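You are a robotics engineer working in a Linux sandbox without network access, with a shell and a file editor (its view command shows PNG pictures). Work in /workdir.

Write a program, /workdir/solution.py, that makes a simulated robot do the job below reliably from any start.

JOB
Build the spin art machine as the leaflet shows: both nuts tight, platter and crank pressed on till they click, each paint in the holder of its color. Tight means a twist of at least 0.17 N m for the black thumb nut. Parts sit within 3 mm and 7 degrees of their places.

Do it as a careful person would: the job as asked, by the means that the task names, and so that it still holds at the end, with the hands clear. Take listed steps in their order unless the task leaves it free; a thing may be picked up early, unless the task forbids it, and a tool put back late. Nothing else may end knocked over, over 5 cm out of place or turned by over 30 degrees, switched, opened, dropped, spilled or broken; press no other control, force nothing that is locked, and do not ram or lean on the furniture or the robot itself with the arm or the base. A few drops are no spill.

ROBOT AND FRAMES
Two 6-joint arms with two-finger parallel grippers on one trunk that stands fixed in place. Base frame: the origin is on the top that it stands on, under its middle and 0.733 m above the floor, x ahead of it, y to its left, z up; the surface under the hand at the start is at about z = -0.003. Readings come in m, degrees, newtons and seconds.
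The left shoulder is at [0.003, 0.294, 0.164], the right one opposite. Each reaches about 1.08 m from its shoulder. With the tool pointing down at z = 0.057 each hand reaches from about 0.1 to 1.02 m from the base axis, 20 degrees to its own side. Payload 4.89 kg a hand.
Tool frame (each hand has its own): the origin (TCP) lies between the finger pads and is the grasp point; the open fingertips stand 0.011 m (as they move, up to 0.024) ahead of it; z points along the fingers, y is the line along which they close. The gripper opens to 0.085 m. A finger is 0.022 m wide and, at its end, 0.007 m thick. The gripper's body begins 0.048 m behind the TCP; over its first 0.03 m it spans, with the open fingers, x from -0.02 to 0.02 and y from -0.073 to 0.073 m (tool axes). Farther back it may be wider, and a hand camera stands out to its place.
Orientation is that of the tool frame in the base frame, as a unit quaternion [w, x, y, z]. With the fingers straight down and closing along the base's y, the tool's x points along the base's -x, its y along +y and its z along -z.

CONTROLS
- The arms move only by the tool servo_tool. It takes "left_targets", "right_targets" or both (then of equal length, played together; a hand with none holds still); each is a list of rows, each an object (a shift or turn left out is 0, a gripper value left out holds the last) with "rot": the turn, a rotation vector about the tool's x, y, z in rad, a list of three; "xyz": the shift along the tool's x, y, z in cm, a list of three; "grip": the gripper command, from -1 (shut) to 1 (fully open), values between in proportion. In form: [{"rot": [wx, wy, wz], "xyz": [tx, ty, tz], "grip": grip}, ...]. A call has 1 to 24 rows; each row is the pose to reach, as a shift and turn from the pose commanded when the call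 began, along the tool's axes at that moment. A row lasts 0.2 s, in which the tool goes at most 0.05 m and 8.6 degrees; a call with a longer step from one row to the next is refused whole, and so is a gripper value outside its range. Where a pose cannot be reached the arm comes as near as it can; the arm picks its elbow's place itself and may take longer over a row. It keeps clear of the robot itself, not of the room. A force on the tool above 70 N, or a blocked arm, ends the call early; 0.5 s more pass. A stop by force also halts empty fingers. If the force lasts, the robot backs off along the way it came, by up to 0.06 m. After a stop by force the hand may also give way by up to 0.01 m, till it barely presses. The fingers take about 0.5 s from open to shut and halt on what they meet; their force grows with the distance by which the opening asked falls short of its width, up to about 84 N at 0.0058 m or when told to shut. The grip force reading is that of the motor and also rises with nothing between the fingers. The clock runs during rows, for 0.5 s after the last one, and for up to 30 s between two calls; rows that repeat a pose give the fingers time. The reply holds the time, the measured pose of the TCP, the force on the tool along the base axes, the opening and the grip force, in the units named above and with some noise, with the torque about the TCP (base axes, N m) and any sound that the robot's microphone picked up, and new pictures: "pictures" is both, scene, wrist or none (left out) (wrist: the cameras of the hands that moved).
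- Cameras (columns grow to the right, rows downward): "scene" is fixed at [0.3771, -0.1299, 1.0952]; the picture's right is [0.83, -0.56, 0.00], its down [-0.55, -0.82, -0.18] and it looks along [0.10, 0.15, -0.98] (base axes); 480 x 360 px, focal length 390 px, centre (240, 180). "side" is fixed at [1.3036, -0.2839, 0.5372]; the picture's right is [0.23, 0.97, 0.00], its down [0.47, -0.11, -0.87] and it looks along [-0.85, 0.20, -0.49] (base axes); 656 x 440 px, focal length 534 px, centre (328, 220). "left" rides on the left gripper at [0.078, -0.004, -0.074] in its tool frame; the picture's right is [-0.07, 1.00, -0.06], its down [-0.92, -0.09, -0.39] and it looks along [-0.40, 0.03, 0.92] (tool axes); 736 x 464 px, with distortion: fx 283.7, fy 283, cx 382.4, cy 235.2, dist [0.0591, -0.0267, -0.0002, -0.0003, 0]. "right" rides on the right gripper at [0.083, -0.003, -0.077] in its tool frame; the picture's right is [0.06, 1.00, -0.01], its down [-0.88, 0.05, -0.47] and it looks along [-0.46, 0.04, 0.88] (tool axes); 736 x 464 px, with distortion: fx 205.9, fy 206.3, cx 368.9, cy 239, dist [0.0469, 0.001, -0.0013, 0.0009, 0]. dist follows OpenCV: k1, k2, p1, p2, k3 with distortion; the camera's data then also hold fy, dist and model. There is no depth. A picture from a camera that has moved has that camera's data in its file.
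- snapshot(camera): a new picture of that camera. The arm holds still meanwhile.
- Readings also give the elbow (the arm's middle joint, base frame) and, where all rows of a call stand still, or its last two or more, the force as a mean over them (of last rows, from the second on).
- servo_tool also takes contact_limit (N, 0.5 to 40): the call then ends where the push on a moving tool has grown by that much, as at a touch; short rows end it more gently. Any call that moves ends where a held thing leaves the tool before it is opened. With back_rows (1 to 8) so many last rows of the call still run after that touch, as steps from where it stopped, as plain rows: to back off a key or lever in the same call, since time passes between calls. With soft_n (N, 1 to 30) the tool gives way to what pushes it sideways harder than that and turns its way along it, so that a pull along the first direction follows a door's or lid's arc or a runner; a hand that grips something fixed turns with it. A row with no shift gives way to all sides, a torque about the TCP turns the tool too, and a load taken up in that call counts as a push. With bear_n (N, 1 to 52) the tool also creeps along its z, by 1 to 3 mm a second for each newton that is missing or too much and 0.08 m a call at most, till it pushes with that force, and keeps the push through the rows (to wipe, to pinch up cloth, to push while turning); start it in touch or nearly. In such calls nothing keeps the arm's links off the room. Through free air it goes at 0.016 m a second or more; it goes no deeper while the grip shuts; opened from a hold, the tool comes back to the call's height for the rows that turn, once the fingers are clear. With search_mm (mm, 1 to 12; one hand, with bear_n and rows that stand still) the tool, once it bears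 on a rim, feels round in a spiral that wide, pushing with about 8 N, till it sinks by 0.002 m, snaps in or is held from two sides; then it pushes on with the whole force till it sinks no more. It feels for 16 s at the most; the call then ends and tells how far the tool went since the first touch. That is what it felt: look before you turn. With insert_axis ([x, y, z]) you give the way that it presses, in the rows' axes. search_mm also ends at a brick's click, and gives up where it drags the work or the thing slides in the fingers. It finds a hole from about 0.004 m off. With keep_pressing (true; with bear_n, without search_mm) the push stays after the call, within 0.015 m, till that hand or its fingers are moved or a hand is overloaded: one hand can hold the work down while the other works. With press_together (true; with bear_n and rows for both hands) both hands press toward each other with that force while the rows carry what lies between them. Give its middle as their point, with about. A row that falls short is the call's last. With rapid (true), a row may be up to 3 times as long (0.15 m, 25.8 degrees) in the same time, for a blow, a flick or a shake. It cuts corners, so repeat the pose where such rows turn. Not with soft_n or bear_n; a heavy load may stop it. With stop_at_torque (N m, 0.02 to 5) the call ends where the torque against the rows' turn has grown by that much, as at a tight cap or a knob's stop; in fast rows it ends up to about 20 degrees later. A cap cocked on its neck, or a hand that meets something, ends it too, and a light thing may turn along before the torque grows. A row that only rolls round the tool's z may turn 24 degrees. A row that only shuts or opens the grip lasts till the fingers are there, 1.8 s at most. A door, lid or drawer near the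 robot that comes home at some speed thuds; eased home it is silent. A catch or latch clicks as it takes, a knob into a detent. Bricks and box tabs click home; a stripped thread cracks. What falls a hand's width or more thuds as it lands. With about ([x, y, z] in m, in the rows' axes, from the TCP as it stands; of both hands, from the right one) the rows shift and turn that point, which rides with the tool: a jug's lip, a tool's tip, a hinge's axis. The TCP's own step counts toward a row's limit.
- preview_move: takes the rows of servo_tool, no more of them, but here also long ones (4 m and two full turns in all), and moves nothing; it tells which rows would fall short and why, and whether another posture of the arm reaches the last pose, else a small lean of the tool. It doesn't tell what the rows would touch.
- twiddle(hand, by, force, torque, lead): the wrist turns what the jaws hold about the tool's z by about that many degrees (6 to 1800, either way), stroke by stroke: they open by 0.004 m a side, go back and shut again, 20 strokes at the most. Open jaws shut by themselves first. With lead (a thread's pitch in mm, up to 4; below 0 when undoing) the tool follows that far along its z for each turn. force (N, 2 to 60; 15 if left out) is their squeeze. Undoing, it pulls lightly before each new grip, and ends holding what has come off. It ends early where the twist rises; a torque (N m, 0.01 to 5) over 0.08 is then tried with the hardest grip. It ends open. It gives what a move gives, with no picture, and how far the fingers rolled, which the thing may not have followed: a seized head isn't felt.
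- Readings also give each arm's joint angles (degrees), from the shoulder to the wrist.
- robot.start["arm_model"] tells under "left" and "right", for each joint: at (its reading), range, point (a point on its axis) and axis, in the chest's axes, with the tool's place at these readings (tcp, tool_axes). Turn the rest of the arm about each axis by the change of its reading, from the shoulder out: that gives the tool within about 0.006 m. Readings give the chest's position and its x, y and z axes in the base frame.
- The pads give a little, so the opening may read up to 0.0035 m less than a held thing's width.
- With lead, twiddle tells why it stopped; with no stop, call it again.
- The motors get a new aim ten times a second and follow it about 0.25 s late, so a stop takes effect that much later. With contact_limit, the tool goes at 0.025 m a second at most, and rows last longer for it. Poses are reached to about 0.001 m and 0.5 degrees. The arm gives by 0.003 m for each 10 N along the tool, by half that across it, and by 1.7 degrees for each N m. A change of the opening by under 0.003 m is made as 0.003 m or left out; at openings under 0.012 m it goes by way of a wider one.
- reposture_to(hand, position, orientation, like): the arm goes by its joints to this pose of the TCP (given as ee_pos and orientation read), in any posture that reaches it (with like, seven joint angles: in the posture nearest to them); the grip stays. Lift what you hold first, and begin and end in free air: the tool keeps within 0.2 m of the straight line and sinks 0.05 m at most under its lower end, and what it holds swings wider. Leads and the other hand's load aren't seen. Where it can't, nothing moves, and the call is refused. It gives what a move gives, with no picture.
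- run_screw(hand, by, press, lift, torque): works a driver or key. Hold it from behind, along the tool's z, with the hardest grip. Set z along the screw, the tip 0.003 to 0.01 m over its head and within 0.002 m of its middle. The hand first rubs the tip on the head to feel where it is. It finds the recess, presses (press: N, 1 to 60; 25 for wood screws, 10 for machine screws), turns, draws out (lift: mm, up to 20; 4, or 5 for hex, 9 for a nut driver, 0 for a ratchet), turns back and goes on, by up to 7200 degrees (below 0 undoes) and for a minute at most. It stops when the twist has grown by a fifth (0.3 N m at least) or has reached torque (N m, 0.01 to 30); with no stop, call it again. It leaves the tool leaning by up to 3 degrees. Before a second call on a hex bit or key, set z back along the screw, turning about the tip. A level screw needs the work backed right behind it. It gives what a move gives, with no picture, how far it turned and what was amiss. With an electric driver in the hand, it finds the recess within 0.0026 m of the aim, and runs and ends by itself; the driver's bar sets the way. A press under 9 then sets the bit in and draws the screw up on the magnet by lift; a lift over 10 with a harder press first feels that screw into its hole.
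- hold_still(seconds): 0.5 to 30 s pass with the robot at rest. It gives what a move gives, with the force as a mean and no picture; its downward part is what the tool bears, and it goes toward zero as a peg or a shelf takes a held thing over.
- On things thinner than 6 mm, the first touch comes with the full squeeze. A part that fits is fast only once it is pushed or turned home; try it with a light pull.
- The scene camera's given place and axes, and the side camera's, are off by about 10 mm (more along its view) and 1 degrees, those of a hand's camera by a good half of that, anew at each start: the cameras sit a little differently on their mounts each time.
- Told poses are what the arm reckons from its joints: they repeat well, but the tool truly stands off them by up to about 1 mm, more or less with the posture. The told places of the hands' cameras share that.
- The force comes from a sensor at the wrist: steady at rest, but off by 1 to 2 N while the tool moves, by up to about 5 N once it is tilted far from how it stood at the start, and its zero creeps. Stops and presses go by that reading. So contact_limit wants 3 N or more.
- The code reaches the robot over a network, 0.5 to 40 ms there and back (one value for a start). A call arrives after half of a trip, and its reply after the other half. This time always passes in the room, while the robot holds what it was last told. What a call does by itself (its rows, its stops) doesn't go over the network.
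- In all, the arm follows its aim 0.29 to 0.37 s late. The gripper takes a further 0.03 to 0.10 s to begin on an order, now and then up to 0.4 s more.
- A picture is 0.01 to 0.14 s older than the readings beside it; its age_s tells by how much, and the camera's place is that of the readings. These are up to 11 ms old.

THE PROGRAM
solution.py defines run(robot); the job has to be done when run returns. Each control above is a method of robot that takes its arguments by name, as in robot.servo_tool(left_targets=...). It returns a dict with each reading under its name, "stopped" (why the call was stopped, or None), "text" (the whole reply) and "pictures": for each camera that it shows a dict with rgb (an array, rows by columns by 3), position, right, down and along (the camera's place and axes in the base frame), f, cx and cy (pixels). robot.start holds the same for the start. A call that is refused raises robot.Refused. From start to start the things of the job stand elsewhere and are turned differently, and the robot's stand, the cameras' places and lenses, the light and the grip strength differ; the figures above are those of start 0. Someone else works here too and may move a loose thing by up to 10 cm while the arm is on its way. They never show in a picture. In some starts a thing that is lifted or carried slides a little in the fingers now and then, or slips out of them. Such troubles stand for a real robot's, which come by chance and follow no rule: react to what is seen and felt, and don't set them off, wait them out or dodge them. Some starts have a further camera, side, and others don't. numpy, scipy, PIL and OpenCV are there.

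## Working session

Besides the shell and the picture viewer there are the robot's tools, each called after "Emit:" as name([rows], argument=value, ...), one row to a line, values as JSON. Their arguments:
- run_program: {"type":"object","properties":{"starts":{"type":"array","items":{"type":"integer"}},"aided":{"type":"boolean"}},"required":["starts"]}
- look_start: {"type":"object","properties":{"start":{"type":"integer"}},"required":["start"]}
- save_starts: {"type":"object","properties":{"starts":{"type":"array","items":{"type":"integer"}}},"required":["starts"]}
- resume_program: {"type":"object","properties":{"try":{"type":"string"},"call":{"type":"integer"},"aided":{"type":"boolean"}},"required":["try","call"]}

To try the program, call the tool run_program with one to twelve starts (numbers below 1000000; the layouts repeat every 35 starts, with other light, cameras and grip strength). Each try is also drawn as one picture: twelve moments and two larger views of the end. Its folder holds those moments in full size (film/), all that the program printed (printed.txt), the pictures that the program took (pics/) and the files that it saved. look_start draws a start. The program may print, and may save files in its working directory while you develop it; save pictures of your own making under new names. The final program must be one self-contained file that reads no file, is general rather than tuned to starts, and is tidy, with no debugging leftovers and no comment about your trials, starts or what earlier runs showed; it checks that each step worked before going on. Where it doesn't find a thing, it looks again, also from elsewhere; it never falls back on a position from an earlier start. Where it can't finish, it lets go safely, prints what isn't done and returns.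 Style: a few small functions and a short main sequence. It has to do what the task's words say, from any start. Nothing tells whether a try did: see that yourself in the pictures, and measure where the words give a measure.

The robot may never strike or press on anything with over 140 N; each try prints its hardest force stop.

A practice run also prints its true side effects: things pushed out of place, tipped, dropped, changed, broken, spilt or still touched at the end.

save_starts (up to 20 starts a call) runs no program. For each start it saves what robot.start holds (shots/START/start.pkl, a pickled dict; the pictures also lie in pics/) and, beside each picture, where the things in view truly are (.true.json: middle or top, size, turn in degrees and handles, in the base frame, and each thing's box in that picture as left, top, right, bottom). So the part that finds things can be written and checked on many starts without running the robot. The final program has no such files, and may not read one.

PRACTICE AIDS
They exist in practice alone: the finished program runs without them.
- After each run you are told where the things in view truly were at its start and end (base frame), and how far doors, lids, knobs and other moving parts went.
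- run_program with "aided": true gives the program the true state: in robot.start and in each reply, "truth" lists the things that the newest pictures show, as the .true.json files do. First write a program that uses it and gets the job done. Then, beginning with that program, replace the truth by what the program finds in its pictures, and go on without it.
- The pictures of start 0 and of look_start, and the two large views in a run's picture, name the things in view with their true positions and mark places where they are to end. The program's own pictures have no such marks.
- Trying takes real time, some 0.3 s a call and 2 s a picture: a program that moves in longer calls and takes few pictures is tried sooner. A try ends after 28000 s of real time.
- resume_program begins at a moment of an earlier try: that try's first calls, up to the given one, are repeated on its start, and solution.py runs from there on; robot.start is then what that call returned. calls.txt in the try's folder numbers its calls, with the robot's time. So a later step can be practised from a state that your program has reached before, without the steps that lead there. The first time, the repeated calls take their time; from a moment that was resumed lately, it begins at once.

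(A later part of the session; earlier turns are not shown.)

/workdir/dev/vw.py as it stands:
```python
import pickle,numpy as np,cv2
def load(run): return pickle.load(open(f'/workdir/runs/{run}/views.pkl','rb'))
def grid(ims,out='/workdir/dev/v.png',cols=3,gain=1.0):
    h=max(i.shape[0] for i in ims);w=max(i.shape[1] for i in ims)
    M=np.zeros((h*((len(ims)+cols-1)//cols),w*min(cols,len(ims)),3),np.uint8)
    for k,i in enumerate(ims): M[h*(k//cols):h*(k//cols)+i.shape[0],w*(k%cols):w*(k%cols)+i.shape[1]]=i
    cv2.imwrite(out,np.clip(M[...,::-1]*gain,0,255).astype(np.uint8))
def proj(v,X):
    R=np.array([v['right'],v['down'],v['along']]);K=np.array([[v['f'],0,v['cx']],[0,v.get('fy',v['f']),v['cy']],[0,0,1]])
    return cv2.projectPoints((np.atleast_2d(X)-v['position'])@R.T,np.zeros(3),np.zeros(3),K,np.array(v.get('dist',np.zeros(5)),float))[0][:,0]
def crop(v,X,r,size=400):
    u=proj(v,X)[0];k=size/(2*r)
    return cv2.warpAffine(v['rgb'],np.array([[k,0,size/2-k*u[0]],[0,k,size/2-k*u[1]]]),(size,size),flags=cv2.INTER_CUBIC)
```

```bash
cd /workdir/dev; cat src/e_bench.py
```

```text
# ---------------------------------------------------------------- the bench

CALIBRATING = (0.02, 0.02, 0.01, 0.002, 0.002, 0.1, 0.04, 0.008, 0.008, 0.012, 0.015, 0.015, 0.015)
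LEANS = [-Z] + [-(turn(Z, way) @ turn(Y, by))[:3, 2] for by in (14, 27, 40) for way in range(0, 360, 30)]
ALL_ROUND = -135, -45, 45, 135
SURE, LIKELY = 0.5, 0.36


def coolness(view):
    return np.log((view.image[..., 2] + 8) / (view.image[..., 0] + 8))


def paleness(view):
    return np.log(view.image[..., 1] + 8) - coolness(view) / 2


def levelled(body):
    return body.at(pose(body.position) @ turn(Z, heading(body.frame[:3, 0])))


def prop_of(leaflet):
    return Body("leaflet", LEAFLET_PROP, leaflet.frame @ inverse(LEAFLET_LEAN), margin=0.01)


def fit_base(base, far, near, slack):
    """Fits the plate's outline, then tells its ends apart by what stands on it."""
    plate = replace(base, shape=BASE[:1])
    for views in far or near, far + near:
        plate = fit(plate, views, (12, 10, 8, 6, 4, 3), slack)
    ways = [replace(plate, shape=BASE[1:], frame=turned_about(plate.frame, turn(Z, by), plate.middle))
            for by in (0, 180)]
    base = replace(max(ways, key=lambda way: support(way, near)), shape=BASE)
    return levelled(fit(base, far + near, (6, 5, 4, 3, 2, 2), slack))


class Bench:
    """The arms and all that is known of the workplace. Fitted parts are kept in the base's frame."""

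    def __init__(self, robot):
        self.arms = [Arm(robot, side) for side in ("left", "right")]
        self.base = Body("base", BASE, shift(z=0.022), 0.96 * MM, 0.0015)
        self.board = Body("work board", BOARD, shift(z=0.008), margin=0.0015)
        self.leaflet = self.leaflet_home = Body("leaflet", LEAFLET, LEAFLET_LEAN, margin=0.01)
        self.loose, self.fitted, self.false_leads, self.tried_holds = {}, {}, [], []
        self.seats = {name: part.seat for name, part in PARTS.items()}
        self.random = np.random.default_rng(0)

    @property
    def regrip_price(self):
        """The price of setting a part down to take it anew. It grows with the holds that have been tried on it."""
        return 7 * max(1, len(self.tried_holds) - 2)

    def machine(self):
        return [self.base] + [body.at(self.base.frame @ body.frame) for body in self.fitted.values()]

    def things(self):
        return [*self.machine(), self.leaflet, *self.loose.values()]

    def ground(self):
        return [self.board, replace(self.board, name="table", shape=TABLE)]

    def obstacles(self, arm):
        room = [*self.ground(), prop_of(self.leaflet), Body("trunk", TRUNK, margin=0.02)]
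        return room + self.things() + [other.envelope(other.rest) for other in self.arms if other is not arm]

    def park(self, arm):
        if norm(arm.tool[:3, 3] - arm.rest[:3, 3]) > 0.02:
            arm.travel(arm.rest, self.obstacles(arm))

    def go(self, arm, goal, gap=None):
        for other in self.arms:
            if other is not arm:
                self.park(other)
        arm.travel(goal, self.obstacles(arm), gap)

    def inspect(self, point, distance, arms=None, rolls=(-110, 0, 110), pointing=-Z):
        """Pictures of a point from all round, by whichever free arm gets there best."""
        obstacles = {arm: self.obstacles(arm) for arm in arms or self.arms}
        choices = [(10 * norm(point[:2] - arm.hub[:2]) + 10 * norm(lean - pointing) + 100 * more,
                    (arm, point - (distance + more) * lean, lean))
                   for arm in obstacles for lean in LEANS for more in (0, 0.04, 0.09, 0.16)]
        c, (arm, place, lean) = cheapest(choices, lambda choice: max(
            choice[0].crowding(choice[0].rolled(*choice[1:], roll), obstacles[choice[0]], WIDE, 0.01)
            for roll in np.linspace(rolls[0], rolls[-1], 5)))
        log('inspect', point.round(3), arm.side, 'cost %.0f dist %.2f' % (c, norm(place - point)), lean.round(2))  #D
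        rolls, views = sorted(rolls, reverse=bool(arm.roll(arm.tool) > 0)), []
        first = np.clip(arm.roll(arm.tool), min(rolls), max(rolls))
        self.go(arm, arm.rolled(place, lean, first), None if arm.load else WIDE)
        for roll in rolls:
            arm.spin(roll)
            views.append(arm.look())
        return views

    def look_from_above(self):
        """First pictures, from above anything that may stand on the table."""
        views = []
        for arm in sorted(self.arms, key=lambda a: -a.sign * a.tool[1, 3]):
            arm.move(shift(z=0.42 - arm.tool[2, 3]) @ arm.tool, WIDE)
            arm.move(arm.rolled(np.array([0.36, -arm.sign * 0.18, 0.42]) + self.random.normal(0, 0.005, 3), -Z, 0))
        for arm, roll in itertools.product(self.arms, ALL_ROUND):
            arm.spin(roll + self.random.uniform(-15, 15))
            views.append(arm.look())
        return views

    def find_leaflet(self, views):
        behind = -self.base.frame[:3, 1] * np.sign(self.base.frame[:3, 1] @ self.base.position)
        sheet = scan(views, coolness, self.leaflet.at(shift(z=self.base.position[2] - 0.027) @ LEAFLET_LEAN),
                     self.base.position + 0.27 * behind, heading(behind) - 90 + np.arange(-30, 31, 2))
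        self.leaflet = fit(sheet, views, (12, 10, 8, 6, 4, 3), LEVEL, prop_of(sheet).frame)
        log('leaflet', prop_of(self.leaflet).position.round(3), heading(self.leaflet.frame[:3, 0]).round(), '%.2f' % support(self.leaflet, views))  #D
        self.choose_rests()

    def refind_leaflet(self):
        expected, views = self.leaflet, self.inspect(prop_of(self.leaflet).point(y=-200), 0.36, None, ALL_ROUND)
        with suppress(Trouble):
            self.find_leaflet(views)
        log('  expected', prop_of(expected).position.round(3), '%.2f' % support(expected, views), view=views[1], bodies=[expected])  #D
        if support(self.leaflet, views) < 0.3:
            self.leaflet = expected
            self.choose_rests()

    def choose_rests(self):
        """Each arm rests high and to its own side, but with its shoulder well clear of the leaflet."""
        for arm in self.arms:
            obstacles = self.obstacles(arm) + [replace(self.leaflet, margin=0.035)]
            rests = [(-out / 5, arm.rolled(arm.hub + apply(turn(Z, -arm.sign * out), (0.27, arm.sign * 0.134, 0.39)),
                                           -Z, 0)) for out in range(-25, 26, 5)]
            arm.rest = cheapest(rests, lambda rest: arm.crowding(rest, obstacles))[1]

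    def calibrate(self, arm, far):
        """Finds the camera's true mount, and the base's pose and size, from shifted and tilted views of the base."""
        out = unit((self.base.position - arm.hub) * (1, 1, 0))
        near = [view for x in (-80, 80) for view in self.inspect(self.base.point(x, -20), 0.17, [arm])]
        for way in -75, 75:
            near += self.inspect(self.base.point(y=-20), 0.16, [arm], (-55, 55), apply(turn(Z, way), 0.5 * out) - Z)
        base = fit_base(self.base, [view for view in far if view.arm is arm], near, CALIBRATING)
        log('calibrated', arm.side, (arm.mount * 1e3).round(), base.point(y=-20).round(4), '%.4f' % (base.scale * 1e3), '%.2f' % support(base, near))  #D
        if support(base, near) < LIKELY:
            arm.mount = np.zeros(6)
            raise Trouble(f"the {arm.side} camera does not make out the base")
        self.base = base
        return near

    def find_board(self, views):
        level = shift(z=self.base.point(z=-PLATE)[2])
        mat = scan(views, coolness, replace(self.board, shape=MAT, frame=level), self.base.position, range(0, 180, 2))
        views = [view.without(self.things()) for view in views]
        mat = fit(mat, views, (8, 6, 4, 2), (0.02, 0.02, 0, 0, 0, 0.1))
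        self.board = replace(mat, shape=BOARD)
        points = mat.to_world(self.random.uniform(-1, 1, (400, 3)) * (400, 150, 0))
        for arm in self.arms:
            arm.grey = np.median(np.concatenate([sample(view.image, view.project(points))[view.shows(points)]
                                                 for view in views if view.arm is arm]), 0)

    def match_holders(self, views):
        """Gives each paint the holder of its colour."""
        for name in (name for name in PARTS if "paint" in name):
            tints = [PARTS[name].colour(view) * view.clear for view in views]
            rims = {x: self.base.to_world(at_height(14 * circle(np.arange(12)) + (x, HOLDER_Y), 14)) for x in HOLDER_X}
            shown = {x: sum(sample(tint, view.project(rim)).sum() for view, tint in zip(views, tints))
                     for x, rim in rims.items()}
            log('holder', name, {x: round(v) for x, v in shown.items()})  #D
            self.seats[name] = max(shown, key=shown.get), HOLDER_Y, 0

    def look_over_ends(self, middle):
        ends = sorted((middle + along * self.base.frame[:3, 0] for along in (-0.3, 0.3)), key=lambda end: end[1])
        return [view for arm, end in zip(self.arms[::-1], ends) for view in self.inspect(end, 0.3, [arm], ALL_ROUND)]

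    def get_to_know(self):
        """Finds the base, the leaflet, the board and the parts, and calibrates both cameras."""
        views = self.look_from_above()
        self.base = scan(views, paleness, self.base.at(shift(z=self.base.position[2])), 0.5 * X, range(0, 180, 2))
        self.find_leaflet(views)
        views += [view for arm in self.arms for view in self.calibrate(arm, views)]
        views += self.look_over_ends(self.base.point(y=-20) + 0.04 * unit(self.base.position))
        for view in views:
            view.mask_hand()
        self.find_leaflet(views)
        self.leaflet_home = self.leaflet
        self.find_board(views)
        self.match_holders(views)
        log('board', self.board.position.round(4), heading(self.board.frame[:3, 0]).round(1), 'leaflet', (self.leaflet.frame @ inverse(LEAFLET_LEAN))[:2, 3].round(3), heading(self.leaflet.frame[:3, 0]).round())  #D
        self.take_stock(views)

    def take_stock(self, views):
        """Notes where each loose part lies; each nut is named for the post that it is nearer to."""
        self.loose = {}
        for name in PARTS:
            if name not in self.fitted:
                self.seek(name, views, self.board.position, 0.6, 0)
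        nuts = [name for name in self.loose if "nut" in name]
        for name, nut in zip(nuts, sorted((self.loose[n] for n in nuts), key=lambda n: self.base.to_model(n.middle)[0])):
            self.loose[name] = replace(nut, name=name)

    def relief(self):
        """For each cell of the ground, the height at which a part would lie there."""
        heights = np.full(GROUND.shape[:2], self.board.position[2])
        for body in self.machine():
            flat = body.to_model(at_height(GROUND, 0))[..., :2]
            for piece in (piece for piece in body.shape if piece.r + piece.hx - piece.bore > 30):
                over = piece.distance(at_height(flat, piece.z1)) < 2
                heights[over] = np.maximum(heights[over], body.point(z=piece.z1)[2])
        return heights

    def seek(self, name, views, near, radius, effort):
        """Looks for a part in the pictures and notes the best find. Tells how sure it is."""
        part, best = PARTS[name], (0.0, None)
        body = Body(name, part.shape, scale=self.base.scale)
        allowed = (norm(GROUND - near[:2], axis=-1) < radius) & (self.board.distance(at_height(GROUND, 0)) < 0.2)
        for lead in [spot for whose, spot in self.false_leads if whose == name and not effort]:
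            allowed &= norm(GROUND - lead[:2], axis=-1) > 0.02
        covers = [self.leaflet] + [other for other in self.loose.values() if other.name != name]
        covers += [other for other in self.machine()[1:] if PARTS[other.name].colour == part.colour]
        covers += [replace(self.base, shape=HOLDERS)] * (part.colour in (RED, YELLOW, BLUE, BLACK))
        views = [view.without(covers) for view in views]
        size = min(0.09, np.ptp(body.points(), axis=0).mean())
        for spot in patches(views, map(part.colour, views), self.relief() + 0.01, size, allowed)[:4 if effort else 7]:
            seeing = sorted(views, key=lambda view: norm((view.eye - spot) * (1, 1, 0.5)) - view.shows([spot])[0])[:3]
            best = top([best, self.recognise(body, spot, seeing, effort)])[0]
            log('  seek', name, spot[:2].round(3), '%.2f' % best[0], best[1] and (best[1].middle.round(4), round(tilt(best[1].frame))))  #D
            if best[0] > SURE:
                break
        if best[0] > (LIKELY if effort else 0.15):
            self.loose[name] = best[1]
        return best[0]

    def recognise(self, body, spot, views, effort):
        colour, level = PARTS[body.name].colour, self.board.position[2]
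        if body.shape is BRIDGE:
            body = fit(scan(views, colour, body.at(shift(z=level)), spot, range(0, 180, 3), 0), views,
                       (10, 8, 6, 4, 3, 2))
            body = fit(levelled(body), views, (2, 2), LEVEL) if tilt(body.frame) < 2 else body
            return rating(body, views, [colour(view) for view in views]), body
        over_base = self.base.distance(np.r_[spot[:2], level]) < 0.005
        heights = np.arange(0, 0.08, 0.005) if over_base else np.array([-0.012, -0.006, 0])
        return Finder(body, colour, spot, level + heights, views, self.ground() + self.machine()).best(effort)

    def locate(self, name):
        """Looks closely where the part was last seen, and over the whole table if it is not there."""
        for attempt in range(6):
            if name not in self.loose:
                middle = self.board.point(*self.random.uniform(-50, 50, 2))
                self.take_stock(self.inspect(middle, 0.3, None, ALL_ROUND) + self.look_over_ends(middle))
            if name not in self.loose:
                self.false_leads = []
                continue
            last = self.loose[name]
            spot = np.r_[last.middle[:2], max(last.points()[:, 2].min(), self.board.position[2])]
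            views = self.inspect(spot, 0.085 + 0.5 * np.ptp(last.points(), axis=0).max() + 0.01 * attempt)
            del self.loose[name]
            self.seek(name, views, spot, 0.15, 1 + attempt // 3)
            if name not in self.loose:
                self.false_leads.append((name, spot))
            elif norm(self.loose[name].middle[:2] - spot[:2]) < 0.03:
                return self.loose[name]
        raise Trouble(f"the {name} is not to be found")

    def seat(self, name):
        return self.base.frame @ pose(np.multiply(self.seats[name], self.base.scale))

    def confirm(self, name, arm=None):
        """Looks whether a part sits on its seat, and notes it as fitted or as loose."""
        body = self.loose.pop(name, None) or self.fitted.pop(name).at(self.seat(name))
        views = self.inspect(body.middle, 0.11 + 0.4 * np.ptp(body.points(), axis=0).max(), arm and [arm], (-70, 70))
        yaw = heading((inverse(self.base.frame) @ body.frame)[:3, 0])
        self.loose[name] = body
        if not self.track_base([view.without([body]) for view in views]):
            self.refind_base(views[0].arm)
        ideal = body.at(shift(z=PARTS[name].stands_off * MM) @ self.seat(name) @ turn(Z, yaw))
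        body = fit(ideal, views, slack=(0.01, 0.01, 0.01, 0, 0, 0.2))
        off = (body.position - ideal.position) / MM
        sureness = presence(body, views, PARTS[name].colour)
        log('  confirm %.2f' % sureness, off.round(1), view=views[0], bodies=[body, self.base])  #D
        if sureness < 0.25 or norm(off[:2]) > 2.5 or off[2] > 3:
            raise Trouble(f"the {name} is not on its seat")
        self.fitted[name] = self.loose.pop(name).at(inverse(self.base.frame) @ ideal.frame)
        self.tried_holds = []

    def track_base(self, views):
        """Follows the base, which slides easily, in close pictures. Tells whether it was made out."""
        arm = views[0].arm
        views = [view.without(self.machine()[1:] + ([arm.held] if arm.load else [])) for view in views]
        base = fit(self.base, views, (8, 5, 3, 2, 2), LEVEL)
        log('  base moved', ((base.position - self.base.position) / MM).round(1), '%.2f deg sup %.2f' % (angle_between(base.frame, self.base.frame), support(base, views)), view=views[0], bodies=[base])  #D
        if support(base, views) > LIKELY:
            self.base = base
        return self.base is base

    def refind_base(self, arm):
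        views = self.inspect(self.base.point(y=-20), 0.28, [arm], ALL_ROUND)
        base = scan(views, paleness, self.base.at(shift(z=self.base.position[2])), self.base.position, range(0, 180, 2))
        base = fit_base(base, [], views, LEVEL)
        log('  base refound', ((base.position - self.base.position) / MM).round(1), '%.1f deg sup %.2f' % (angle_between(base.frame, self.base.frame), support(replace(base, shape=BASE[:1]), views)), view=views[0], bodies=[base])  #D
        if support(replace(base, shape=BASE[:1]), views) < LIKELY:
            raise Trouble("the base is not to be made out")
        self.base = base

    def hover(self, arm, aim, gap=None):
        """Goes to the pose that aim() gives over the base, and follows the base in a picture from there."""
        self.go(arm, aim(), gap)
        view = arm.look()
        if not self.track_base([view]):
            self.refind_base(arm)
            self.go(arm, aim(), gap)
        return view
```

```bash
cd /workdir/dev; cat src/f_job.py; cat prelude.py
```

```text
# ---------------------------------------------------------------- taking and setting down

APPROACH, PLAY, TOUCH, STEEPEST = 0.04, 0.01, 6, 62
IN_HAND = (0.002, 0.002, 0.004, 0.05, 0.15, 0.05)


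def can_fit(part, grip, pitch):
    return grip is part.grips[0] and abs(pitch) <= 45


def in_the_way(leaflet, arm, tool):
    """How far the arm comes within the leaflet's margin on its way to this pose."""
    return max(arm.crowding(at, [leaflet], 0.03) for at in (tool, shift(z=0.08) @ tool @ shift(z=-APPROACH)))


def plan_seat(bench, arm, load, gap):
    """The price of the best turn at which this arm can put a part that it holds so on its seat, and that turn."""
    obstacles = [body for body in bench.obstacles(arm) if body.name != load.name]
    tools = {yaw: bench.seat(load.name) @ turn(Z, yaw) @ inverse(load.frame) for yaw in PARTS[load.name].turns}
    middle = bench.base.point(y=-40)
    return cheapest([(abs(arm.roll(tool)) / 400 - 4 * (middle - tool[:3, 3]) @ tool[:3, 0] + 1, yaw)
                     for yaw, tool in tools.items()],
                    lambda yaw: 3 * sum(arm.crowding(shift(z=z) @ tools[yaw], obstacles, gap) for z in (0, 0.06)))


def plan_grasp(bench, body, leaflet_price=0.8):
    """The best way to take a part: the arm, the tool's pose, the grip and the pitch."""
    part, seat_prices, choices = PARTS[body.name], {}, []
    obstacles = {arm: [replace(b, margin=0) if b is body else b for b in bench.obstacles(arm) if b.name != "leaflet"]
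                 for arm in bench.arms}
    for grip in part.grips:
        for tool, pitch, price in grip.holds(body):
            price += tilt(tool @ DOWN) / 50 + abs(pitch) / 25 + 8 * abs(tool[2, 1]) + bench.random.uniform(0, 0.3)
            price += (bench.regrip_price - 1) * (not can_fit(part, grip, pitch)) + 12 * (not -40 < pitch < 63)
            choices += [(price + 10 * norm(tool[:2, 3] - arm.hub[:2]), (arm, tool, grip, pitch))
                        for arm in bench.arms if tilt(tool @ DOWN) < STEEPEST + 1]

    def surcharge(choice):
        arm, tool, grip, pitch = choice
        gap, load = grip.width * body.scale + PLAY, body.at(inverse(tool) @ body.frame)
        price = np.interp(arm.crowding(tool, obstacles[arm], gap), (0, 1.5, 1000), (0, 4.5, 8000))
        if price > 100:
            return 3 * price
        price += 8 * sum(norm((tried - tool) * (1, 1, 1, 20)) < 0.3 for tried in bench.tried_holds)
        if can_fit(part, grip, pitch):
            key = arm, pitch, len(part.turns) == 1 and load.frame[0, 0] > 0
            if key not in seat_prices:
                seat_prices[key] = min(bench.regrip_price, plan_seat(bench, arm, load, gap)[0])
            price += seat_prices[key]
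        price += leaflet_price * in_the_way(bench.leaflet, arm, tool)
        return price + 3 * arm.crowding(tool @ shift(z=-APPROACH), obstacles[arm], gap)

    c, choice = cheapest(choices, surcharge)
    log('grasp', body.name, 'at', body.position.round(4), 'tilt %.0f' % tilt(body.frame), choice[0].side, 'cost %.1f' % c, 'pitch', choice[3], 'tooltilt %.0f' % tilt(choice[1] @ DOWN), 'gripz', choice[2].z, 'crowd %.1f' % choice[0].crowding(choice[1], obstacles[choice[0]], choice[2].width * body.scale + PLAY), 'leaf %.0f' % choice[0].crowding(choice[1], [bench.leaflet]))  #D
    return choice


def slide_leaflet(bench, goal):
    """Takes the leaflet by its edge and slides it over the table to the goal."""
    spots = [(x, 0.28) for x in np.linspace(-0.195, 0.195, 5)] + [*itertools.product((-0.195, 0.195), (0.1, 0.2))]
    edge = [shift(x, y, -0.001) @ turn(X, 90) @ turn(Y, pitch) @ turn(Z, flip) @ shift(z=-tip_reach(0))
            for x, y in spots for pitch in range(-90, 91, 15) for flip in (0, 180)]
    room = {arm: [body for body in bench.obstacles(arm) if body.name != "leaflet"] for arm in bench.arms}
    choices = [(bench.random.random() + 40 * hold[1, 3] + tilt(bench.leaflet.frame @ hold @ DOWN) / 10, (arm, hold))
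               for arm in bench.arms for hold in edge]
    price, (arm, hold) = cheapest(choices, lambda choice: max(
        choice[0].crowding(sheet.frame @ choice[1] @ shift(z=z), [sheet, prop_of(sheet), *room[choice[0]]], 0.05)
        for sheet in (bench.leaflet, goal) for z in (0, -APPROACH)))
    log('slide leaflet', arm.side, 'cost %.1f' % price, hold[:2, 2:].round(2).ravel(), 'by', (goal.middle - bench.leaflet.middle).round(3), round(angle_between(goal.frame, bench.leaflet.frame)))  #D
    if price > 30:
        raise Trouble("the leaflet is out of reach")
    bench.go(arm, bench.leaflet.frame @ hold @ shift(z=-APPROACH), 0.05)
    if arm.move(bench.leaflet.frame @ hold, step=0.004, contact_limit=TOUCH):
        raise Trouble("the fingers met something on their way to the leaflet")
    arm.set_gap(0)
    log('  gap %.1f' % (arm.gap / MM), arm.read('wrist_force'), view=arm.look(), bodies=[bench.leaflet])  #D
    if arm.grips:
        arm.move(goal.frame @ hold, step=0.003, contact_limit=15)
        bench.leaflet = goal.at(arm.tool @ inverse(hold))
    log('  gap %.1f' % (arm.gap / MM), arm.read('wrist_force'), arm.reply['stopped'])  #D
    release(arm, 0.05)
    bench.refind_leaflet()


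def restore_leaflet(bench):
    def astray():
        return norm(bench.leaflet.points() - bench.leaflet_home.points(), axis=1).max() > 0.03

    bench.refind_leaflet()
    if astray():
        slide_leaflet(bench, bench.leaflet_home)
    if astray():
        raise Trouble("the leaflet is not back in its place")


def make_room(bench, body, tight_grasp):
    """Slides the leaflet, which stands in the upper arm's way to a part, as little as will do."""
    home, grasps = bench.leaflet_home, ((0, plan_grasp(bench, body, 0)), (3, tight_grasp))
    solids = [bench.board, *bench.loose.values(), Body("trunk", TRUNK)]
    solids += [Body("arm's foot", ARM_FOOT, pose(arm.hub * (1, 1, 0))) for arm in bench.arms]
    places = [(1, bench.base.point(x, 0, 60)) for x in (-POST_X, POST_X)]
    places += [(0.1, other.middle + 0.02 * Z) for other in bench.loose.values()]
    choices = [(extra + 100 * np.hypot(x, y) + abs(yaw) / 3,
                (grasp, home.at(shift(x, y) @ turned_about(home.frame, turn(Z, yaw), home.middle))))
               for x, y in itertools.product(np.linspace(-0.1, 0.1, 21), repeat=2) for yaw in (0, -6, 6, -12, 12)
               for extra, grasp in grasps]

    def surcharge(choice):
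        (taker, tool, _, _), sheet = choice
        stand = [sheet, prop_of(sheet)]
        foot = stand[1].points()
        if any(solid.distance(foot).min() < 0.004 for solid in solids) or in_the_way(sheet, taker, tool) > 20:
            return np.inf
        price = in_the_way(sheet, taker, tool) + in_the_way(replace(sheet, margin=0.03), taker, tool) / 5
        price += sum(arm.crowding(arm.rest, stand) for arm in bench.arms)
        return price + sum(weight * min(arm.crowding(arm.rolled(place, -Z, 0), stand) for arm in bench.arms)
                           for weight, place in places)

    c, choice = cheapest(choices, surcharge)
    log('make room cost %.1f' % c)  #D
    if choice:
        slide_leaflet(bench, choice[1])


def pick(bench, name):
    """Takes a loose part. Gives the arm, and whether the part can go to its seat as it is held."""
    part, body = PARTS[name], bench.locate(name)
    grasp = arm, tool, grip, pitch = plan_grasp(bench, body)
    if in_the_way(bench.leaflet, arm, tool) > bench.leaflet.margin / MM:
        make_room(bench, body, grasp)
        body = bench.locate(name)
        arm, tool, grip, pitch = plan_grasp(bench, body)
    if in_the_way(bench.leaflet, arm, tool) > 30:
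        raise Trouble(f"the {name} is out of reach")
    width = grip.width * body.scale
    bench.go(arm, tool @ shift(z=-APPROACH), width + PLAY)
    view = arm.look()
    seen = fit(body, [view], (3, 2, 2), (0.001, 0.001), pose())
    log('  before grasp %.2f' % presence(seen, [view], part.colour), ((seen.position - body.position) / MM).round(1), view=view, bodies=[body])  #D
    if presence(seen, [view], part.colour) < 0.25 or norm(seen.position - body.position) > 0.002:
        raise Trouble(f"the {name} has moved")
    bench.tried_holds.append(tool)
    arm.move(tool, step=0.004, contact_limit=TOUCH)
    short = (inverse(arm.tool) @ tool)[2, 3]
    log('  short by %.1f' % (short / MM), arm.reply['stopped'])  #D
    if short > 0.003:
        raise Trouble(f"the fingers met something on their way to the {name}")
    arm.set_gap(width - 0.0025 if part.soft else 0)
    log('  gap %.1f of %.1f' % (arm.gap / MM, width / MM), arm.read('gripper_force'), arm.read('wrist_force'))  #D
    if not (arm.grips and abs(arm.gap - width) < 0.0025):
        raise Trouble(f"the fingers missed the {name}")
    arm.load = bench.loose.pop(name).at(shift(z=short) @ inverse(tool) @ body.frame)
    arm.move(shift(z=0.03) @ tool, step=0.01)
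    return arm, can_fit(part, grip, pitch) and plan_seat(bench, arm, arm.load, width + PLAY)[0] < bench.regrip_price


def check_load(view):
    """Makes sure that the held part is still there, and has at most sunk a little between the pads."""
    arm, tool = view.arm, view.hand.frame
    held, colour = arm.load.at(tool @ arm.load.frame), PARTS[arm.load.name].colour
    sunk = [held.at(shift(z=-drop) @ held.frame) for drop in (0, 0.002, 0.004)]
    kept = max(presence(fit(body, [view], (3, 2, 2), np.divide(IN_HAND, 8), tool), [view], colour) for body in sunk)
    log('  load %.2f' % kept, 'gap %.1f' % (arm.gap / MM), arm.read('gripper_force'), view=view, bodies=[held])  #D
    if not arm.grips:
        raise Trouble(f"the {held.name} is no longer in the fingers")
    if kept > SURE:
        return
    slides = [held.at(shift(z=-drop) @ tool @ turned_about(arm.load.frame, turn(Y, pitch), 0.015 * Z))
              for drop in (0, 0.004, 0.008, -0.004) for pitch in (0, -8, 8)]
    slides = [fit(body, [view], slack=IN_HAND, about=tool) for body in slides]
    sureness, slid = top([(presence(body, [view], colour), body) for body in slides])[0]
    aside = norm(np.cross(slid.position - held.position, unit(view.eye - held.position)))
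    tipped = tilt(inverse(held.frame) @ slid.frame)
    log('  slid? %.2f' % sureness, ((slid.position - held.position) @ tool[:3, :3] / MM).round(1), 'aside %.1f tip %.1f' % (aside / MM, tipped))  #D
    if sureness > kept + 0.2 and (aside > 0.003 or tipped > 6):
        arm.load = slid.at(inverse(tool) @ slid.frame)
        raise Trouble(f"the {held.name} has slid in the fingers")


def release(arm, by=PLAY):
    """Opens the fingers a little and draws them back."""
    arm.load = None
    arm.set_gap(arm.gap + by)
    with suppress(Trouble):
        arm.move(arm.tool @ shift(z=-APPROACH), step=0.01)


def ways_to_rest(load):
    """How a held part can be let go, lying or about upright: a price, its turn and the tool's turn to take it again."""
    def price_lying(rest):
        tool = rest @ inverse(load.frame)
        return np.ptp(load.at(rest).bounds[:, 2]) / MM + 100 * abs(tool[2, 1]) + tilt(tool @ DOWN) / 20

    lying = min((turn(X, 90) @ turn(Z, spin) for spin in range(0, 360, 3)), key=price_lying)
    ways = [(30, lying, turn(Z, 90) @ DOWN @ turn(Y, -36))]
    lean, upright = max(0, tilt(inverse(load.frame) @ DOWN) - STEEPEST), load.at(pose())
    if lean < 0.7 * heading((upright.middle[2], load.shape[0].r * load.scale)):
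        ways.append((0, turn(unit(np.cross(Z, load.frame[2, :3])), lean), DOWN))
    return ways


def set_down(bench, arm):
    """Puts the held part on a free spot of the board from which it is easily taken again."""
    load, things, obstacles, choices = arm.load, bench.things(), bench.obstacles(arm), []
    spots = bench.board.to_world(at_height(bench.random.uniform(-1, 1, (600, 2)) * (370, 115), 0))
    room = np.min([body.distance(spots) for body in things], 0).clip(0, 0.12)
    prices = 10 * norm(spots - bench.base.position, axis=1) - 100 * room
    places = [(prices[i], pose(spots[i]) @ turn(Z, yaw)) for i in np.argsort(prices)[:60:3] for yaw in range(0, 360, 20)]
    for extra, rest, again in ways_to_rest(load):
        rest = pose(-np.r_[load.at(rest).middle[:2], load.at(rest).bounds[0, 2]]) @ rest
        choices += [(price + extra, (place @ rest, place @ shift(z=0.03) @ again)) for price, place in places]

    def surcharge(choice):
        frame, again = choice
        tool, points = frame @ inverse(load.frame), load.at(frame).points()
        price = sum(max(0, 0.03 - body.distance(points).min()) for body in things)
        price += bench.board.distance(at_height(points[:, :2], bench.board.position[2])).max()
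        crowding = sum(arm.crowding(tool @ shift(z=z), obstacles, arm.gap + PLAY) for z in (0, -APPROACH))
        return price / MM + 3 * crowding + min(20, arm.crowding(again, obstacles))

    c, (frame, _) = cheapest(choices, surcharge)
    tool = frame @ inverse(load.frame)
    log('set down', load.name, frame[:3, 3].round(3), 'cost %.1f tilt %.0f tooltilt %.0f' % (c, tilt(frame), tilt(tool @ DOWN)))  #D
    bench.go(arm, shift(z=0.025) @ tool)
    arm.move(shift(z=-0.001) @ tool, step=0.002, contact_limit=4)
    log('  at %.1f' % ((arm.tool[2, 3] - tool[2, 3]) / MM), arm.read('wrist_force'))  #D
    bench.loose[load.name] = load.at(frame)
    release(arm)


# ---------------------------------------------------------------- building

def insert(bench, arm):
    """Lowers the held part onto its seat; feels for the hole, or turns the teeth into mesh, where it is held up."""
    name, part = arm.load.name, PARTS[arm.load.name]
    free = part.entry - part.seat[2]

    def over(height):
        return shift(z=height * MM) @ bench.seat(name) @ turn(Z, yaw) @ inverse(arm.load.frame)

    def height():
        return (arm.held.position[2] - bench.seat(name)[2, 3]) / bench.base.scale

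    yaw = plan_seat(bench, arm, arm.load, arm.gap + PLAY)[1]
    check_load(bench.hover(arm, lambda: over(free + 22)))
    arm.move(over(free + 8), step=0.01)
    view = arm.look()
    check_load(view)
    bench.track_base([view])
    arm.move(over(free + 6), step=0.01)
    for attempt in range(5):
        rest = (part.stands_off - 1.5 - height()) * bench.base.scale
        arm.move(shift(z=rest) @ arm.tool, step=0.002, contact_limit=TOUCH)
        log('  lowered to %.1f' % height(), arm.read('wrist_force'), 'off', ((arm.held.position - bench.seat(name)[:3, 3]) / MM)[:2].round(1))  #D
        if height() < min(part.stands_off + (2.3 if attempt < 2 else 6), free - 1.5):
            return
        down = (-arm.tool[2, :3]).tolist()
        if "gear" in name and height() < 14:
            turns = (1 + attempt / 2) * np.r_[0:9:1.5, 9:-9:-1.5, -9:1:3]
            arm.follow([turned_about(arm.tool, turn(Z, by), arm.held.position) for by in turns], bear_n=4,
                       insert_axis=down)
        else:
            arm.send([{}] * 2, bear_n=10, search_mm=3, insert_axis=down)
        log('  felt to %.1f' % height(), arm.reply['stopped'], 'off', ((arm.held.position - bench.seat(name)[:3, 3]) / MM)[:2].round(1))  #D
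    raise Trouble(f"the {name} does not go down on its seat")


def place(bench, name):
    """Brings a part to its seat, by way of the board as often as it takes to hold it right."""
    for _ in range(5):
        arm, ready = pick(bench, name)
        if ready:
            for either in bench.arms:
                either.clicks = 0
            insert(bench, arm)
            bench.loose[name] = arm.held
            release(arm)
            return bench.confirm(name, arm)
        set_down(bench, arm)
    raise Trouble(f"the {name} cannot be held right")


def reach_over(bench, point, gap, rolls):
    """Brings the arm that suits best over a point, fingers down, with room at the first of the rolls that has it."""
    position = point + tip_reach(gap) * Z
    choices = [(10 * norm(point[:2] - arm.hub[:2]), (arm, span)) for arm in bench.arms for span in rolls]
    c, (arm, span) = cheapest(choices, lambda choice: max(choice[0].crowding(
        choice[0].rolled(position, -Z, roll), bench.obstacles(choice[0]), gap) for roll in choice[1]))
    log('reach over', arm.side, 'cost %.1f' % c, span)  #D
    local = bench.base.to_model(position)
    bench.hover(arm, lambda: arm.rolled(bench.base.to_world(local) + 0.03 * Z, -Z, span[0]), gap)
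    return arm, arm.rolled(bench.base.to_world(local), -Z, span[0])


def touch(bench, arm, tool):
    """Feels for a top with the shut fingers, near this pose. Gives its height in the base's model."""
    arm.move(shift(z=0.008) @ tool, 0, step=0.01)
    arm.move(shift(z=-0.01) @ tool, step=0.001, contact_limit=4)
    return bench.base.to_model(apply(arm.tool, tip_reach(0) * Z))[2]


def press_home(bench, name):
    """Presses on the part's hub, harder and harder, till it clicks."""
    top_z = PARTS[name].seat[2] + max(piece.z1 for piece in PARTS[name].shape if not piece.x)
    arm, tool = reach_over(bench, bench.base.point(*PARTS[name].seat[:2], top_z + 1), 0,
                           [(roll,) for roll in (0, 45, -45, 90, -90)])
    before = touch(bench, arm, tool)
    log('  top at %.2f' % (before - top_z), arm.read('wrist_force'), 'clicks', [a.clicks for a in bench.arms])  #D
    for force in 20, 35, 45, 52, 52:
        arm.send([{}] * 8, bear_n=force)
        log('  pressed', force, arm.read('wrist_force'), arm.reply.get('heard'))  #D
        clicked = any(either.clicks for either in bench.arms)
        if clicked:
            break
    after = touch(bench, arm, tool)
    log('  top at %.2f' % (after - top_z), arm.read('wrist_force'))  #D
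    arm.move(shift(z=0.04) @ tool, step=0.02)
    if not clicked and before - after < 0.8:
        raise Trouble(f"the {name} has not clicked")


def hold_base(bench, worker, x):
    """The other hand presses on the bridge, away from the post at x, so that the base cannot turn."""
    arm = next(other for other in bench.arms if other is not worker)
    obstacles = bench.obstacles(arm)[:-1] + [worker.envelope(worker.tool)]
    choices = [(10 * norm(lean + Z) - 5 * share, arm.rolled(bench.base.point(-share * x, 0, BRIDGE_TOP + 8)
                                                            - tip_reach(0) * lean, lean, roll))
               for share in (0.66, 0.18) for lean in LEANS for roll in range(-150, 151, 30)]
    c, tool = cheapest(choices, lambda choice: arm.crowding(choice, obstacles, 0))
    log('hold', arm.side, 'cost %.1f tilt %.0f' % (c, tilt(tool @ DOWN)))  #D
    arm.travel(shift(z=0.005) @ tool, obstacles, 0)
    if not arm.move(shift(z=-0.015) @ tool, step=0.002, contact_limit=TOUCH):
        raise Trouble("the holding hand finds no bridge")
    arm.send([{}] * 5, bear_n=12, keep_pressing=True, insert_axis=(-tool[2, :3]).tolist())
    log('  holds with', arm.read('wrist_force'))  #D
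    return arm, obstacles


def tighten(bench, name):
    """Runs a nut down its post till it takes the twist, while the other hand holds the machine."""
    x, _, seat_z = PARTS[name].seat
    arm, tool = reach_over(bench, bench.base.point(x, 0, seat_z + NUT[0].z1 + 6), 0, [(-75, 0, 75, 140, -140)])
    rise = touch(bench, arm, tool) - seat_z - NUT[0].z1
    log('  nut stands off %.2f' % rise)  #D
    arm.move(shift(z=0.012) @ tool, step=0.01)
    arm.set_gap(0.034)
    grip = shift(z=-NUT[0].z1 * bench.base.scale) @ tool
    if rise < -3 or arm.move(grip, step=0.003, contact_limit=TOUCH):
        raise Trouble(f"the {name} is not on its post")
    holder, obstacles = hold_base(bench, arm, x)
    for _ in range(6):
        arm.reply = arm.robot.twiddle(hand=arm.side, by=1800, force=20, torque=0.25, lead=1)
        log('  twiddle', arm.reply.get('fingers rolled'), arm.reply.get('strokes'), arm.reply['stopped'], 'sunk %.1f' % ((grip[2, 3] - arm.tool[2, 3]) / MM), arm.reply.get('heard'), arm.reply[holder.side + '_wrist_force'])  #D
        if arm.reply["stopped"]:
            break
        arm.move(shift(z=grip[2, 3] - arm.tool[2, 3]) @ arm.tool)
    tight = "torque asked" in str(arm.reply["stopped"])
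    arm.move(shift(z=0.012) @ tool, step=0.01)
    holder.move(holder.tool @ shift(z=-APPROACH), step=0.02)
    holder.travel(holder.rest, obstacles)
    arm.set_gap(0)
    rise = touch(bench, arm, tool) - seat_z - NUT[0].z1
    log('  nut stands off %.2f' % rise)  #D
    arm.move(shift(z=0.03) @ tool, step=0.02)
    if not tight or abs(rise) > 2:
        raise Trouble(f"the {name} is not tight")


def back_off(bench):
    """After a mishap: sets down what is held, and frees and lifts the fingers."""
    for arm in sorted(bench.arms, key=lambda a: bool(a.load)):
        if arm.load and arm.grips:
            with suppress(Trouble):
                arm.move(shift(z=0.05) @ arm.tool, step=0.005)
        elif arm.load or arm.tool[2, 3] < bench.base.position[2] + 0.12:
            if arm.load:
                fall = arm.held.bounds[0, 2] - bench.board.position[2]
                bench.loose[arm.load.name] = arm.held.at(shift(z=-fall) @ arm.held.frame)
            release(arm)
        if arm.stops_near(arm.tool) > 2:
            arm.unfold()
        if arm.load:
            set_down(bench, arm)


def persist(bench, step, *arguments):
    """Tries a step till it works."""
    for attempt in range(10):
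        try:
            if attempt:
                back_off(bench)
            return step(bench, *arguments)
        except (Trouble, bench.arms[0].robot.Refused) as trouble:
            print(f"Trying again: {trouble}")
            log('TROUBLE', trouble)  #D
    raise Trouble("too many mishaps")


def assemble(bench, name, finish):
    if name in bench.fitted:
        bench.confirm(name)
    else:
        place(bench, name)
    if finish:
        finish(bench, name)


STEPS = {"purple gear": None, "green gear": None, "orange gear": None, "bridge": None,
         "first nut": tighten, "second nut": tighten, "splash guard": None, "crank": press_home, "platter": press_home,
         "red paint": None, "yellow paint": None, "blue paint": None}


def run(robot):
    bench, left_to_do = Bench(robot), list(STEPS)
    hook(robot, bench, left_to_do)  #D
    try:
        if not bench.loose:  #D
            persist(bench, Bench.get_to_know)  #U
        while left_to_do:
            log('=====', left_to_do[0], save=(bench, left_to_do))  #D
            persist(bench, assemble, left_to_do[0], STEPS[left_to_do[0]])
            left_to_do.pop(0)
        if bench.leaflet is not bench.leaflet_home:
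            persist(bench, restore_leaflet)
    except Trouble:
        with suppress(Trouble):
            persist(bench, back_off)
    for arm in bench.arms:
        with suppress(Trouble):
            persist(bench, Bench.park, arm)
    print(f"Not done: {', '.join(left_to_do)}." if left_to_do else "The spin art machine is built.")
import pickle, time, base64, traceback
DEV = dict(robot=None, n=0, t=0, calls=0, truth={})
def log(*a, view=None, bodies=(), save=None):
    tag = ''
    if view is not None:
        DEV['n'] += 1; tag = ' [o%03d]' % DEV['n']; k = 1.5
        im = cv2.resize(np.clip(view.image * 1.4, 0, 255).astype('u1'), None, fx=k, fy=k, interpolation=cv2.INTER_CUBIC)
        for b in bodies:
            for u in (visible_edges(view, b)[1] + .5) * k - .5: cv2.circle(im, (int(u[0] * 4), int(u[1] * 4)), 4, (255, 0, 255) if 'purple' not in b.name else (0, 255, 0), -1, shift=2)
        cv2.imwrite('o%03d.jpg' % DEV['n'], im[..., ::-1])
    if save:
        b, todo = save; pk = lambda o: (o.frame.tolist(), float(o.scale))
        st = dict(todo=todo, base=pk(b.base), board=pk(b.board), leaflet=pk(b.leaflet), leaflet_home=pk(b.leaflet_home), seats=b.seats, loose={k: pk(v) for k, v in b.loose.items()}, fitted={k: pk(v) for k, v in b.fitted.items()}, arms=[(x.mount.tolist(), x.grey.tolist(), x.rest.tolist()) for x in b.arms])
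        open('state%d.txt' % DEV['calls'], 'w').write(repr(st))
        if todo[0] == STOP: raise SystemExit
    with open('log.txt', 'a') as f: f.write('%4d %4.0f %s%s\n' % (DEV['calls'], DEV['t'], ' '.join(map(str, a)), tag))
class Spy:
    def __init__(s, r): s.r = r
    def __getattr__(s, k):
        f = getattr(s.r, k)
        if k in ('start', 'Refused'): return f
        def g(**kw):
            q = f(**kw); DEV['calls'] += 1; DEV['t'] = q.get('time_s') or DEV['t']
            if k == 'snapshot':
                a = [a for a in DEV['bench'].arms if a.side == kw['camera']][0]
                open('shots.txt', 'a').write(repr((DEV['calls'], a.tool.tolist(), a.gap, a.load and (a.load.name, a.load.frame.tolist()), DEV['bench'].base.frame.tolist())) + '\n')
            for l in q['text'].split('\n'):
                if 'out of reach' in l or 'hardest press' in l and l != DEV.get('press'): log('    TEXT', l)
                if 'hardest press' in l: DEV['press'] = l
            if DEV['calls'] > 900: raise SystemExit
            if q.get('heard'): log('    heard', q['heard'])
            for t in q.get('truth') or []:
                if not any(w in t['name'] for w in 'gear nut guard crank platter dropper base leaflet board'.split()): continue
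                key = (t['name'], tuple(t['centre']), t.get('tilt'), t.get('yaw'))
                if key not in DEV['truth']:
                    DEV['truth'][key] = 1; log('        T', *key)
            return q
        return g
def hook(robot, b, todo):
    DEV['bench'] = b
    for a in b.arms: a.robot = Spy(robot)
    for (x, y), names in ONLY.items():
        if norm(np.array(robot.start['left_ee_pos'][:2]) - (x, y)) < 1e-3:
            persist(b, Bench.get_to_know); todo[:] = []
            for name in names:
                arm, _ = persist(b, pick, name); set_down(b, arm)
    if STATE:
        st = STATE; todo[:] = st['todo']; b.seats = st['seats']
        for k in 'base', 'board', 'leaflet', 'leaflet_home': setattr(b, k, replace(getattr(b, k), frame=np.array(st[k][0]), scale=st[k][1]))
        if st['leaflet'] == st['leaflet_home']: b.leaflet = b.leaflet_home
        for k in 'loose', 'fitted': setattr(b, k, {n: Body(n, PARTS[n].shape, np.array(v[0]), v[1]) for n, v in st[k].items()})
        for a, v in zip(b.arms, st['arms']): a.mount, a.grey, a.rest = map(np.array, v)
```

```bash
cd /workdir/dev; cat leaf.py; cat tr.py; cat rv.py; ls ../shots | tr '\n' ' '; ls ../runs/016_start57 | head -80 | tr '\n' ' '; df -h /workdir
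```

```text
from vw import *
import tr
exec(open('src/a_geom.py').read())
ims=[]
for s in range(35):
    st=tr.start(s);T={t['name']:t for t in tr.truth(s)}
    b=T['grey work board'];B=pose(b['centre'])@turn(Z,b['yaw'])
    g=np.array([[x,y,0.006] for x in np.linspace(-.4,.4,30) for y in np.linspace(-.14,.14,10) if abs(x)>0.18])
    o=[]
    for c in('scene','left','right'):
        p=st['pictures'][c];u=proj(p,apply(B,g)).round().astype(int);ok=(u[:,0]>=0)&(u[:,0]<p['rgb'].shape[1])&(u[:,1]>=0)&(u[:,1]<(360 if c=='scene' else 280))
        o.append(np.median(p['rgb'][u[ok,1],u[ok,0]],0).astype(int) if ok.any() else None)
    print(s,*o,end=' | ' if s%2==0 else '\n')
    if 'spin art leaflet' not in T: continue
    l=T['spin art leaflet'];F=pose([*l['centre'][:2],l['foot_top_z'][0]])@turn(Z,l['yaw'])@shift(y=-0.094)@turn(X,62)
    x,y=np.meshgrid(np.linspace(-.24,.24,300),np.linspace(.33,-.03,225))
    P=apply(F,np.stack([x,y,0*x],-1).reshape(-1,3))
    best=max(('scene','side'),key=lambda c:cv2.contourArea(np.clip(proj(st['pictures'][c],P[[0,299,-1,-300]]),0,st['pictures'][c]['rgb'].shape[1::-1]).astype('f4')))
    p=st['pictures'][best];ims.append(cv2.remap(p['rgb'],proj(p,P).reshape(225,300,2).astype('f4'),None,cv2.INTER_CUBIC))
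grid(ims,cols=6,gain=1.4)
import json,glob,pickle,numpy as np
def truth(s):
    out={}
    for f in sorted(glob.glob(f'/workdir/shots/{s}/pics/*.true.json')):
        for t in json.load(open(f))['things']:
            out[(t['name'],tuple(t['centre']))]=t
    return list(out.values())
def start(s): return pickle.load(open(f'/workdir/shots/{s}/start.pkl','rb'))
from off import *
import json,os
def rdir(run,n): return '/workdir/runs/%03d_start%d/'%(run,n)
def cam(j): return pose(j['position'],Rotation.from_matrix(np.c_[j['right'],j['down'],j['along']]).as_matrix())
def rbench(run,n,call):
    d=rdir(run,n);k=max(c for c in [int(f[5:-4]) for f in os.listdir(d) if f.startswith('state')] if c<=call)
    class R: start=tr.start(n%35)
    b=Bench(R);st=eval(open(d+'state%d.txt'%k).read())
    b.seats=st['seats']
    for k in 'base','board','leaflet','leaflet_home': setattr(b,k,replace(getattr(b,k),frame=np.array(st[k][0]),scale=st[k][1]))
    for k in 'loose','fitted': setattr(b,k,{m:Body(m,PARTS[m].shape,np.array(v[0]),v[1]) for m,v in st[k].items()})
    for a,v in zip(b.arms,st['arms']):
        a.cam=inverse(a.tool)@cam(json.load(open(d+'pics/000_%s.json'%a.side)))
        a.mount,a.grey,a.rest=map(np.array,v)
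    b.dir=d
    b.shots={}
    b.pic=dict(zip([int(l.split()[0]) for l in open(d+'calls.txt') if 'snapshot' in l],sorted([f[:-4] for f in os.listdir(d+'pics') if f.endswith('png') and f[:4]!='000_'],key=lambda f:int(f.split('_')[0]))))
    if os.path.exists(d+'shots.txt'): b.shots={q[0]:q[1:] for q in map(eval,open(d+'shots.txt'))}
    return b
def rview(b,call,gap=WIDE):
    f=b.pic[call];a=[a for a in b.arms if a.side in f][0]
    j=json.load(open(b.dir+'pics/'+f+'.json'));j['rgb']=cv2.imread(b.dir+'pics/'+f+'.png')[...,::-1].copy()
    tool=cam(j)@inverse(a.cam)
    if call in b.shots: tool,gap=np.array(b.shots[call][0]),b.shots[call][1]
    v=View(j,a,tool,gap);v.rgb=j['rgb'];v.tool=tool;v.gap=gap;return v
0 1 10 11 12 13 14 15 16 17 18 19 2 20 21 22 23 24 25 26 27 28 29 3 30 31 32 33 34 4 5 6 7 8 9 calls.txt film film.png log.txt o001.jpg o002.jpg o003.jpg o004.jpg o005.jpg o006.jpg o007.jpg o008.jpg o009.jpg o010.jpg o011.jpg o012.jpg o013.jpg o014.jpg o015.jpg o016.jpg o017.jpg o018.jpg o019.jpg o020.jpg o021.jpg o022.jpg o023.jpg o024.jpg o025.jpg o026.jpg o027.jpg o028.jpg o029.jpg o030.jpg o031.jpg o032.jpg o033.jpg o034.jpg o035.jpg o036.jpg o037.jpg o038.jpg o039.jpg o040.jpg o041.jpg o042.jpg o043.jpg o044.jpg o045.jpg o046.jpg o047.jpg o048.jpg o049.jpg o050.jpg o051.jpg o052.jpg o053.jpg o054.jpg o055.jpg o056.jpg o057.jpg o058.jpg o059.jpg o060.jpg o061.jpg o062.jpg o063.jpg o064.jpg o065.jpg o066.jpg o067.jpg o068.jpg o069.jpg o070.jpg o071.jpg o072.jpg o073.jpg o074.jpg o075.jpg o076.jpg Filesystem      Size  Used Avail Use% Mounted on
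/dev/vda        252G  8.8G   73G  11% /
```

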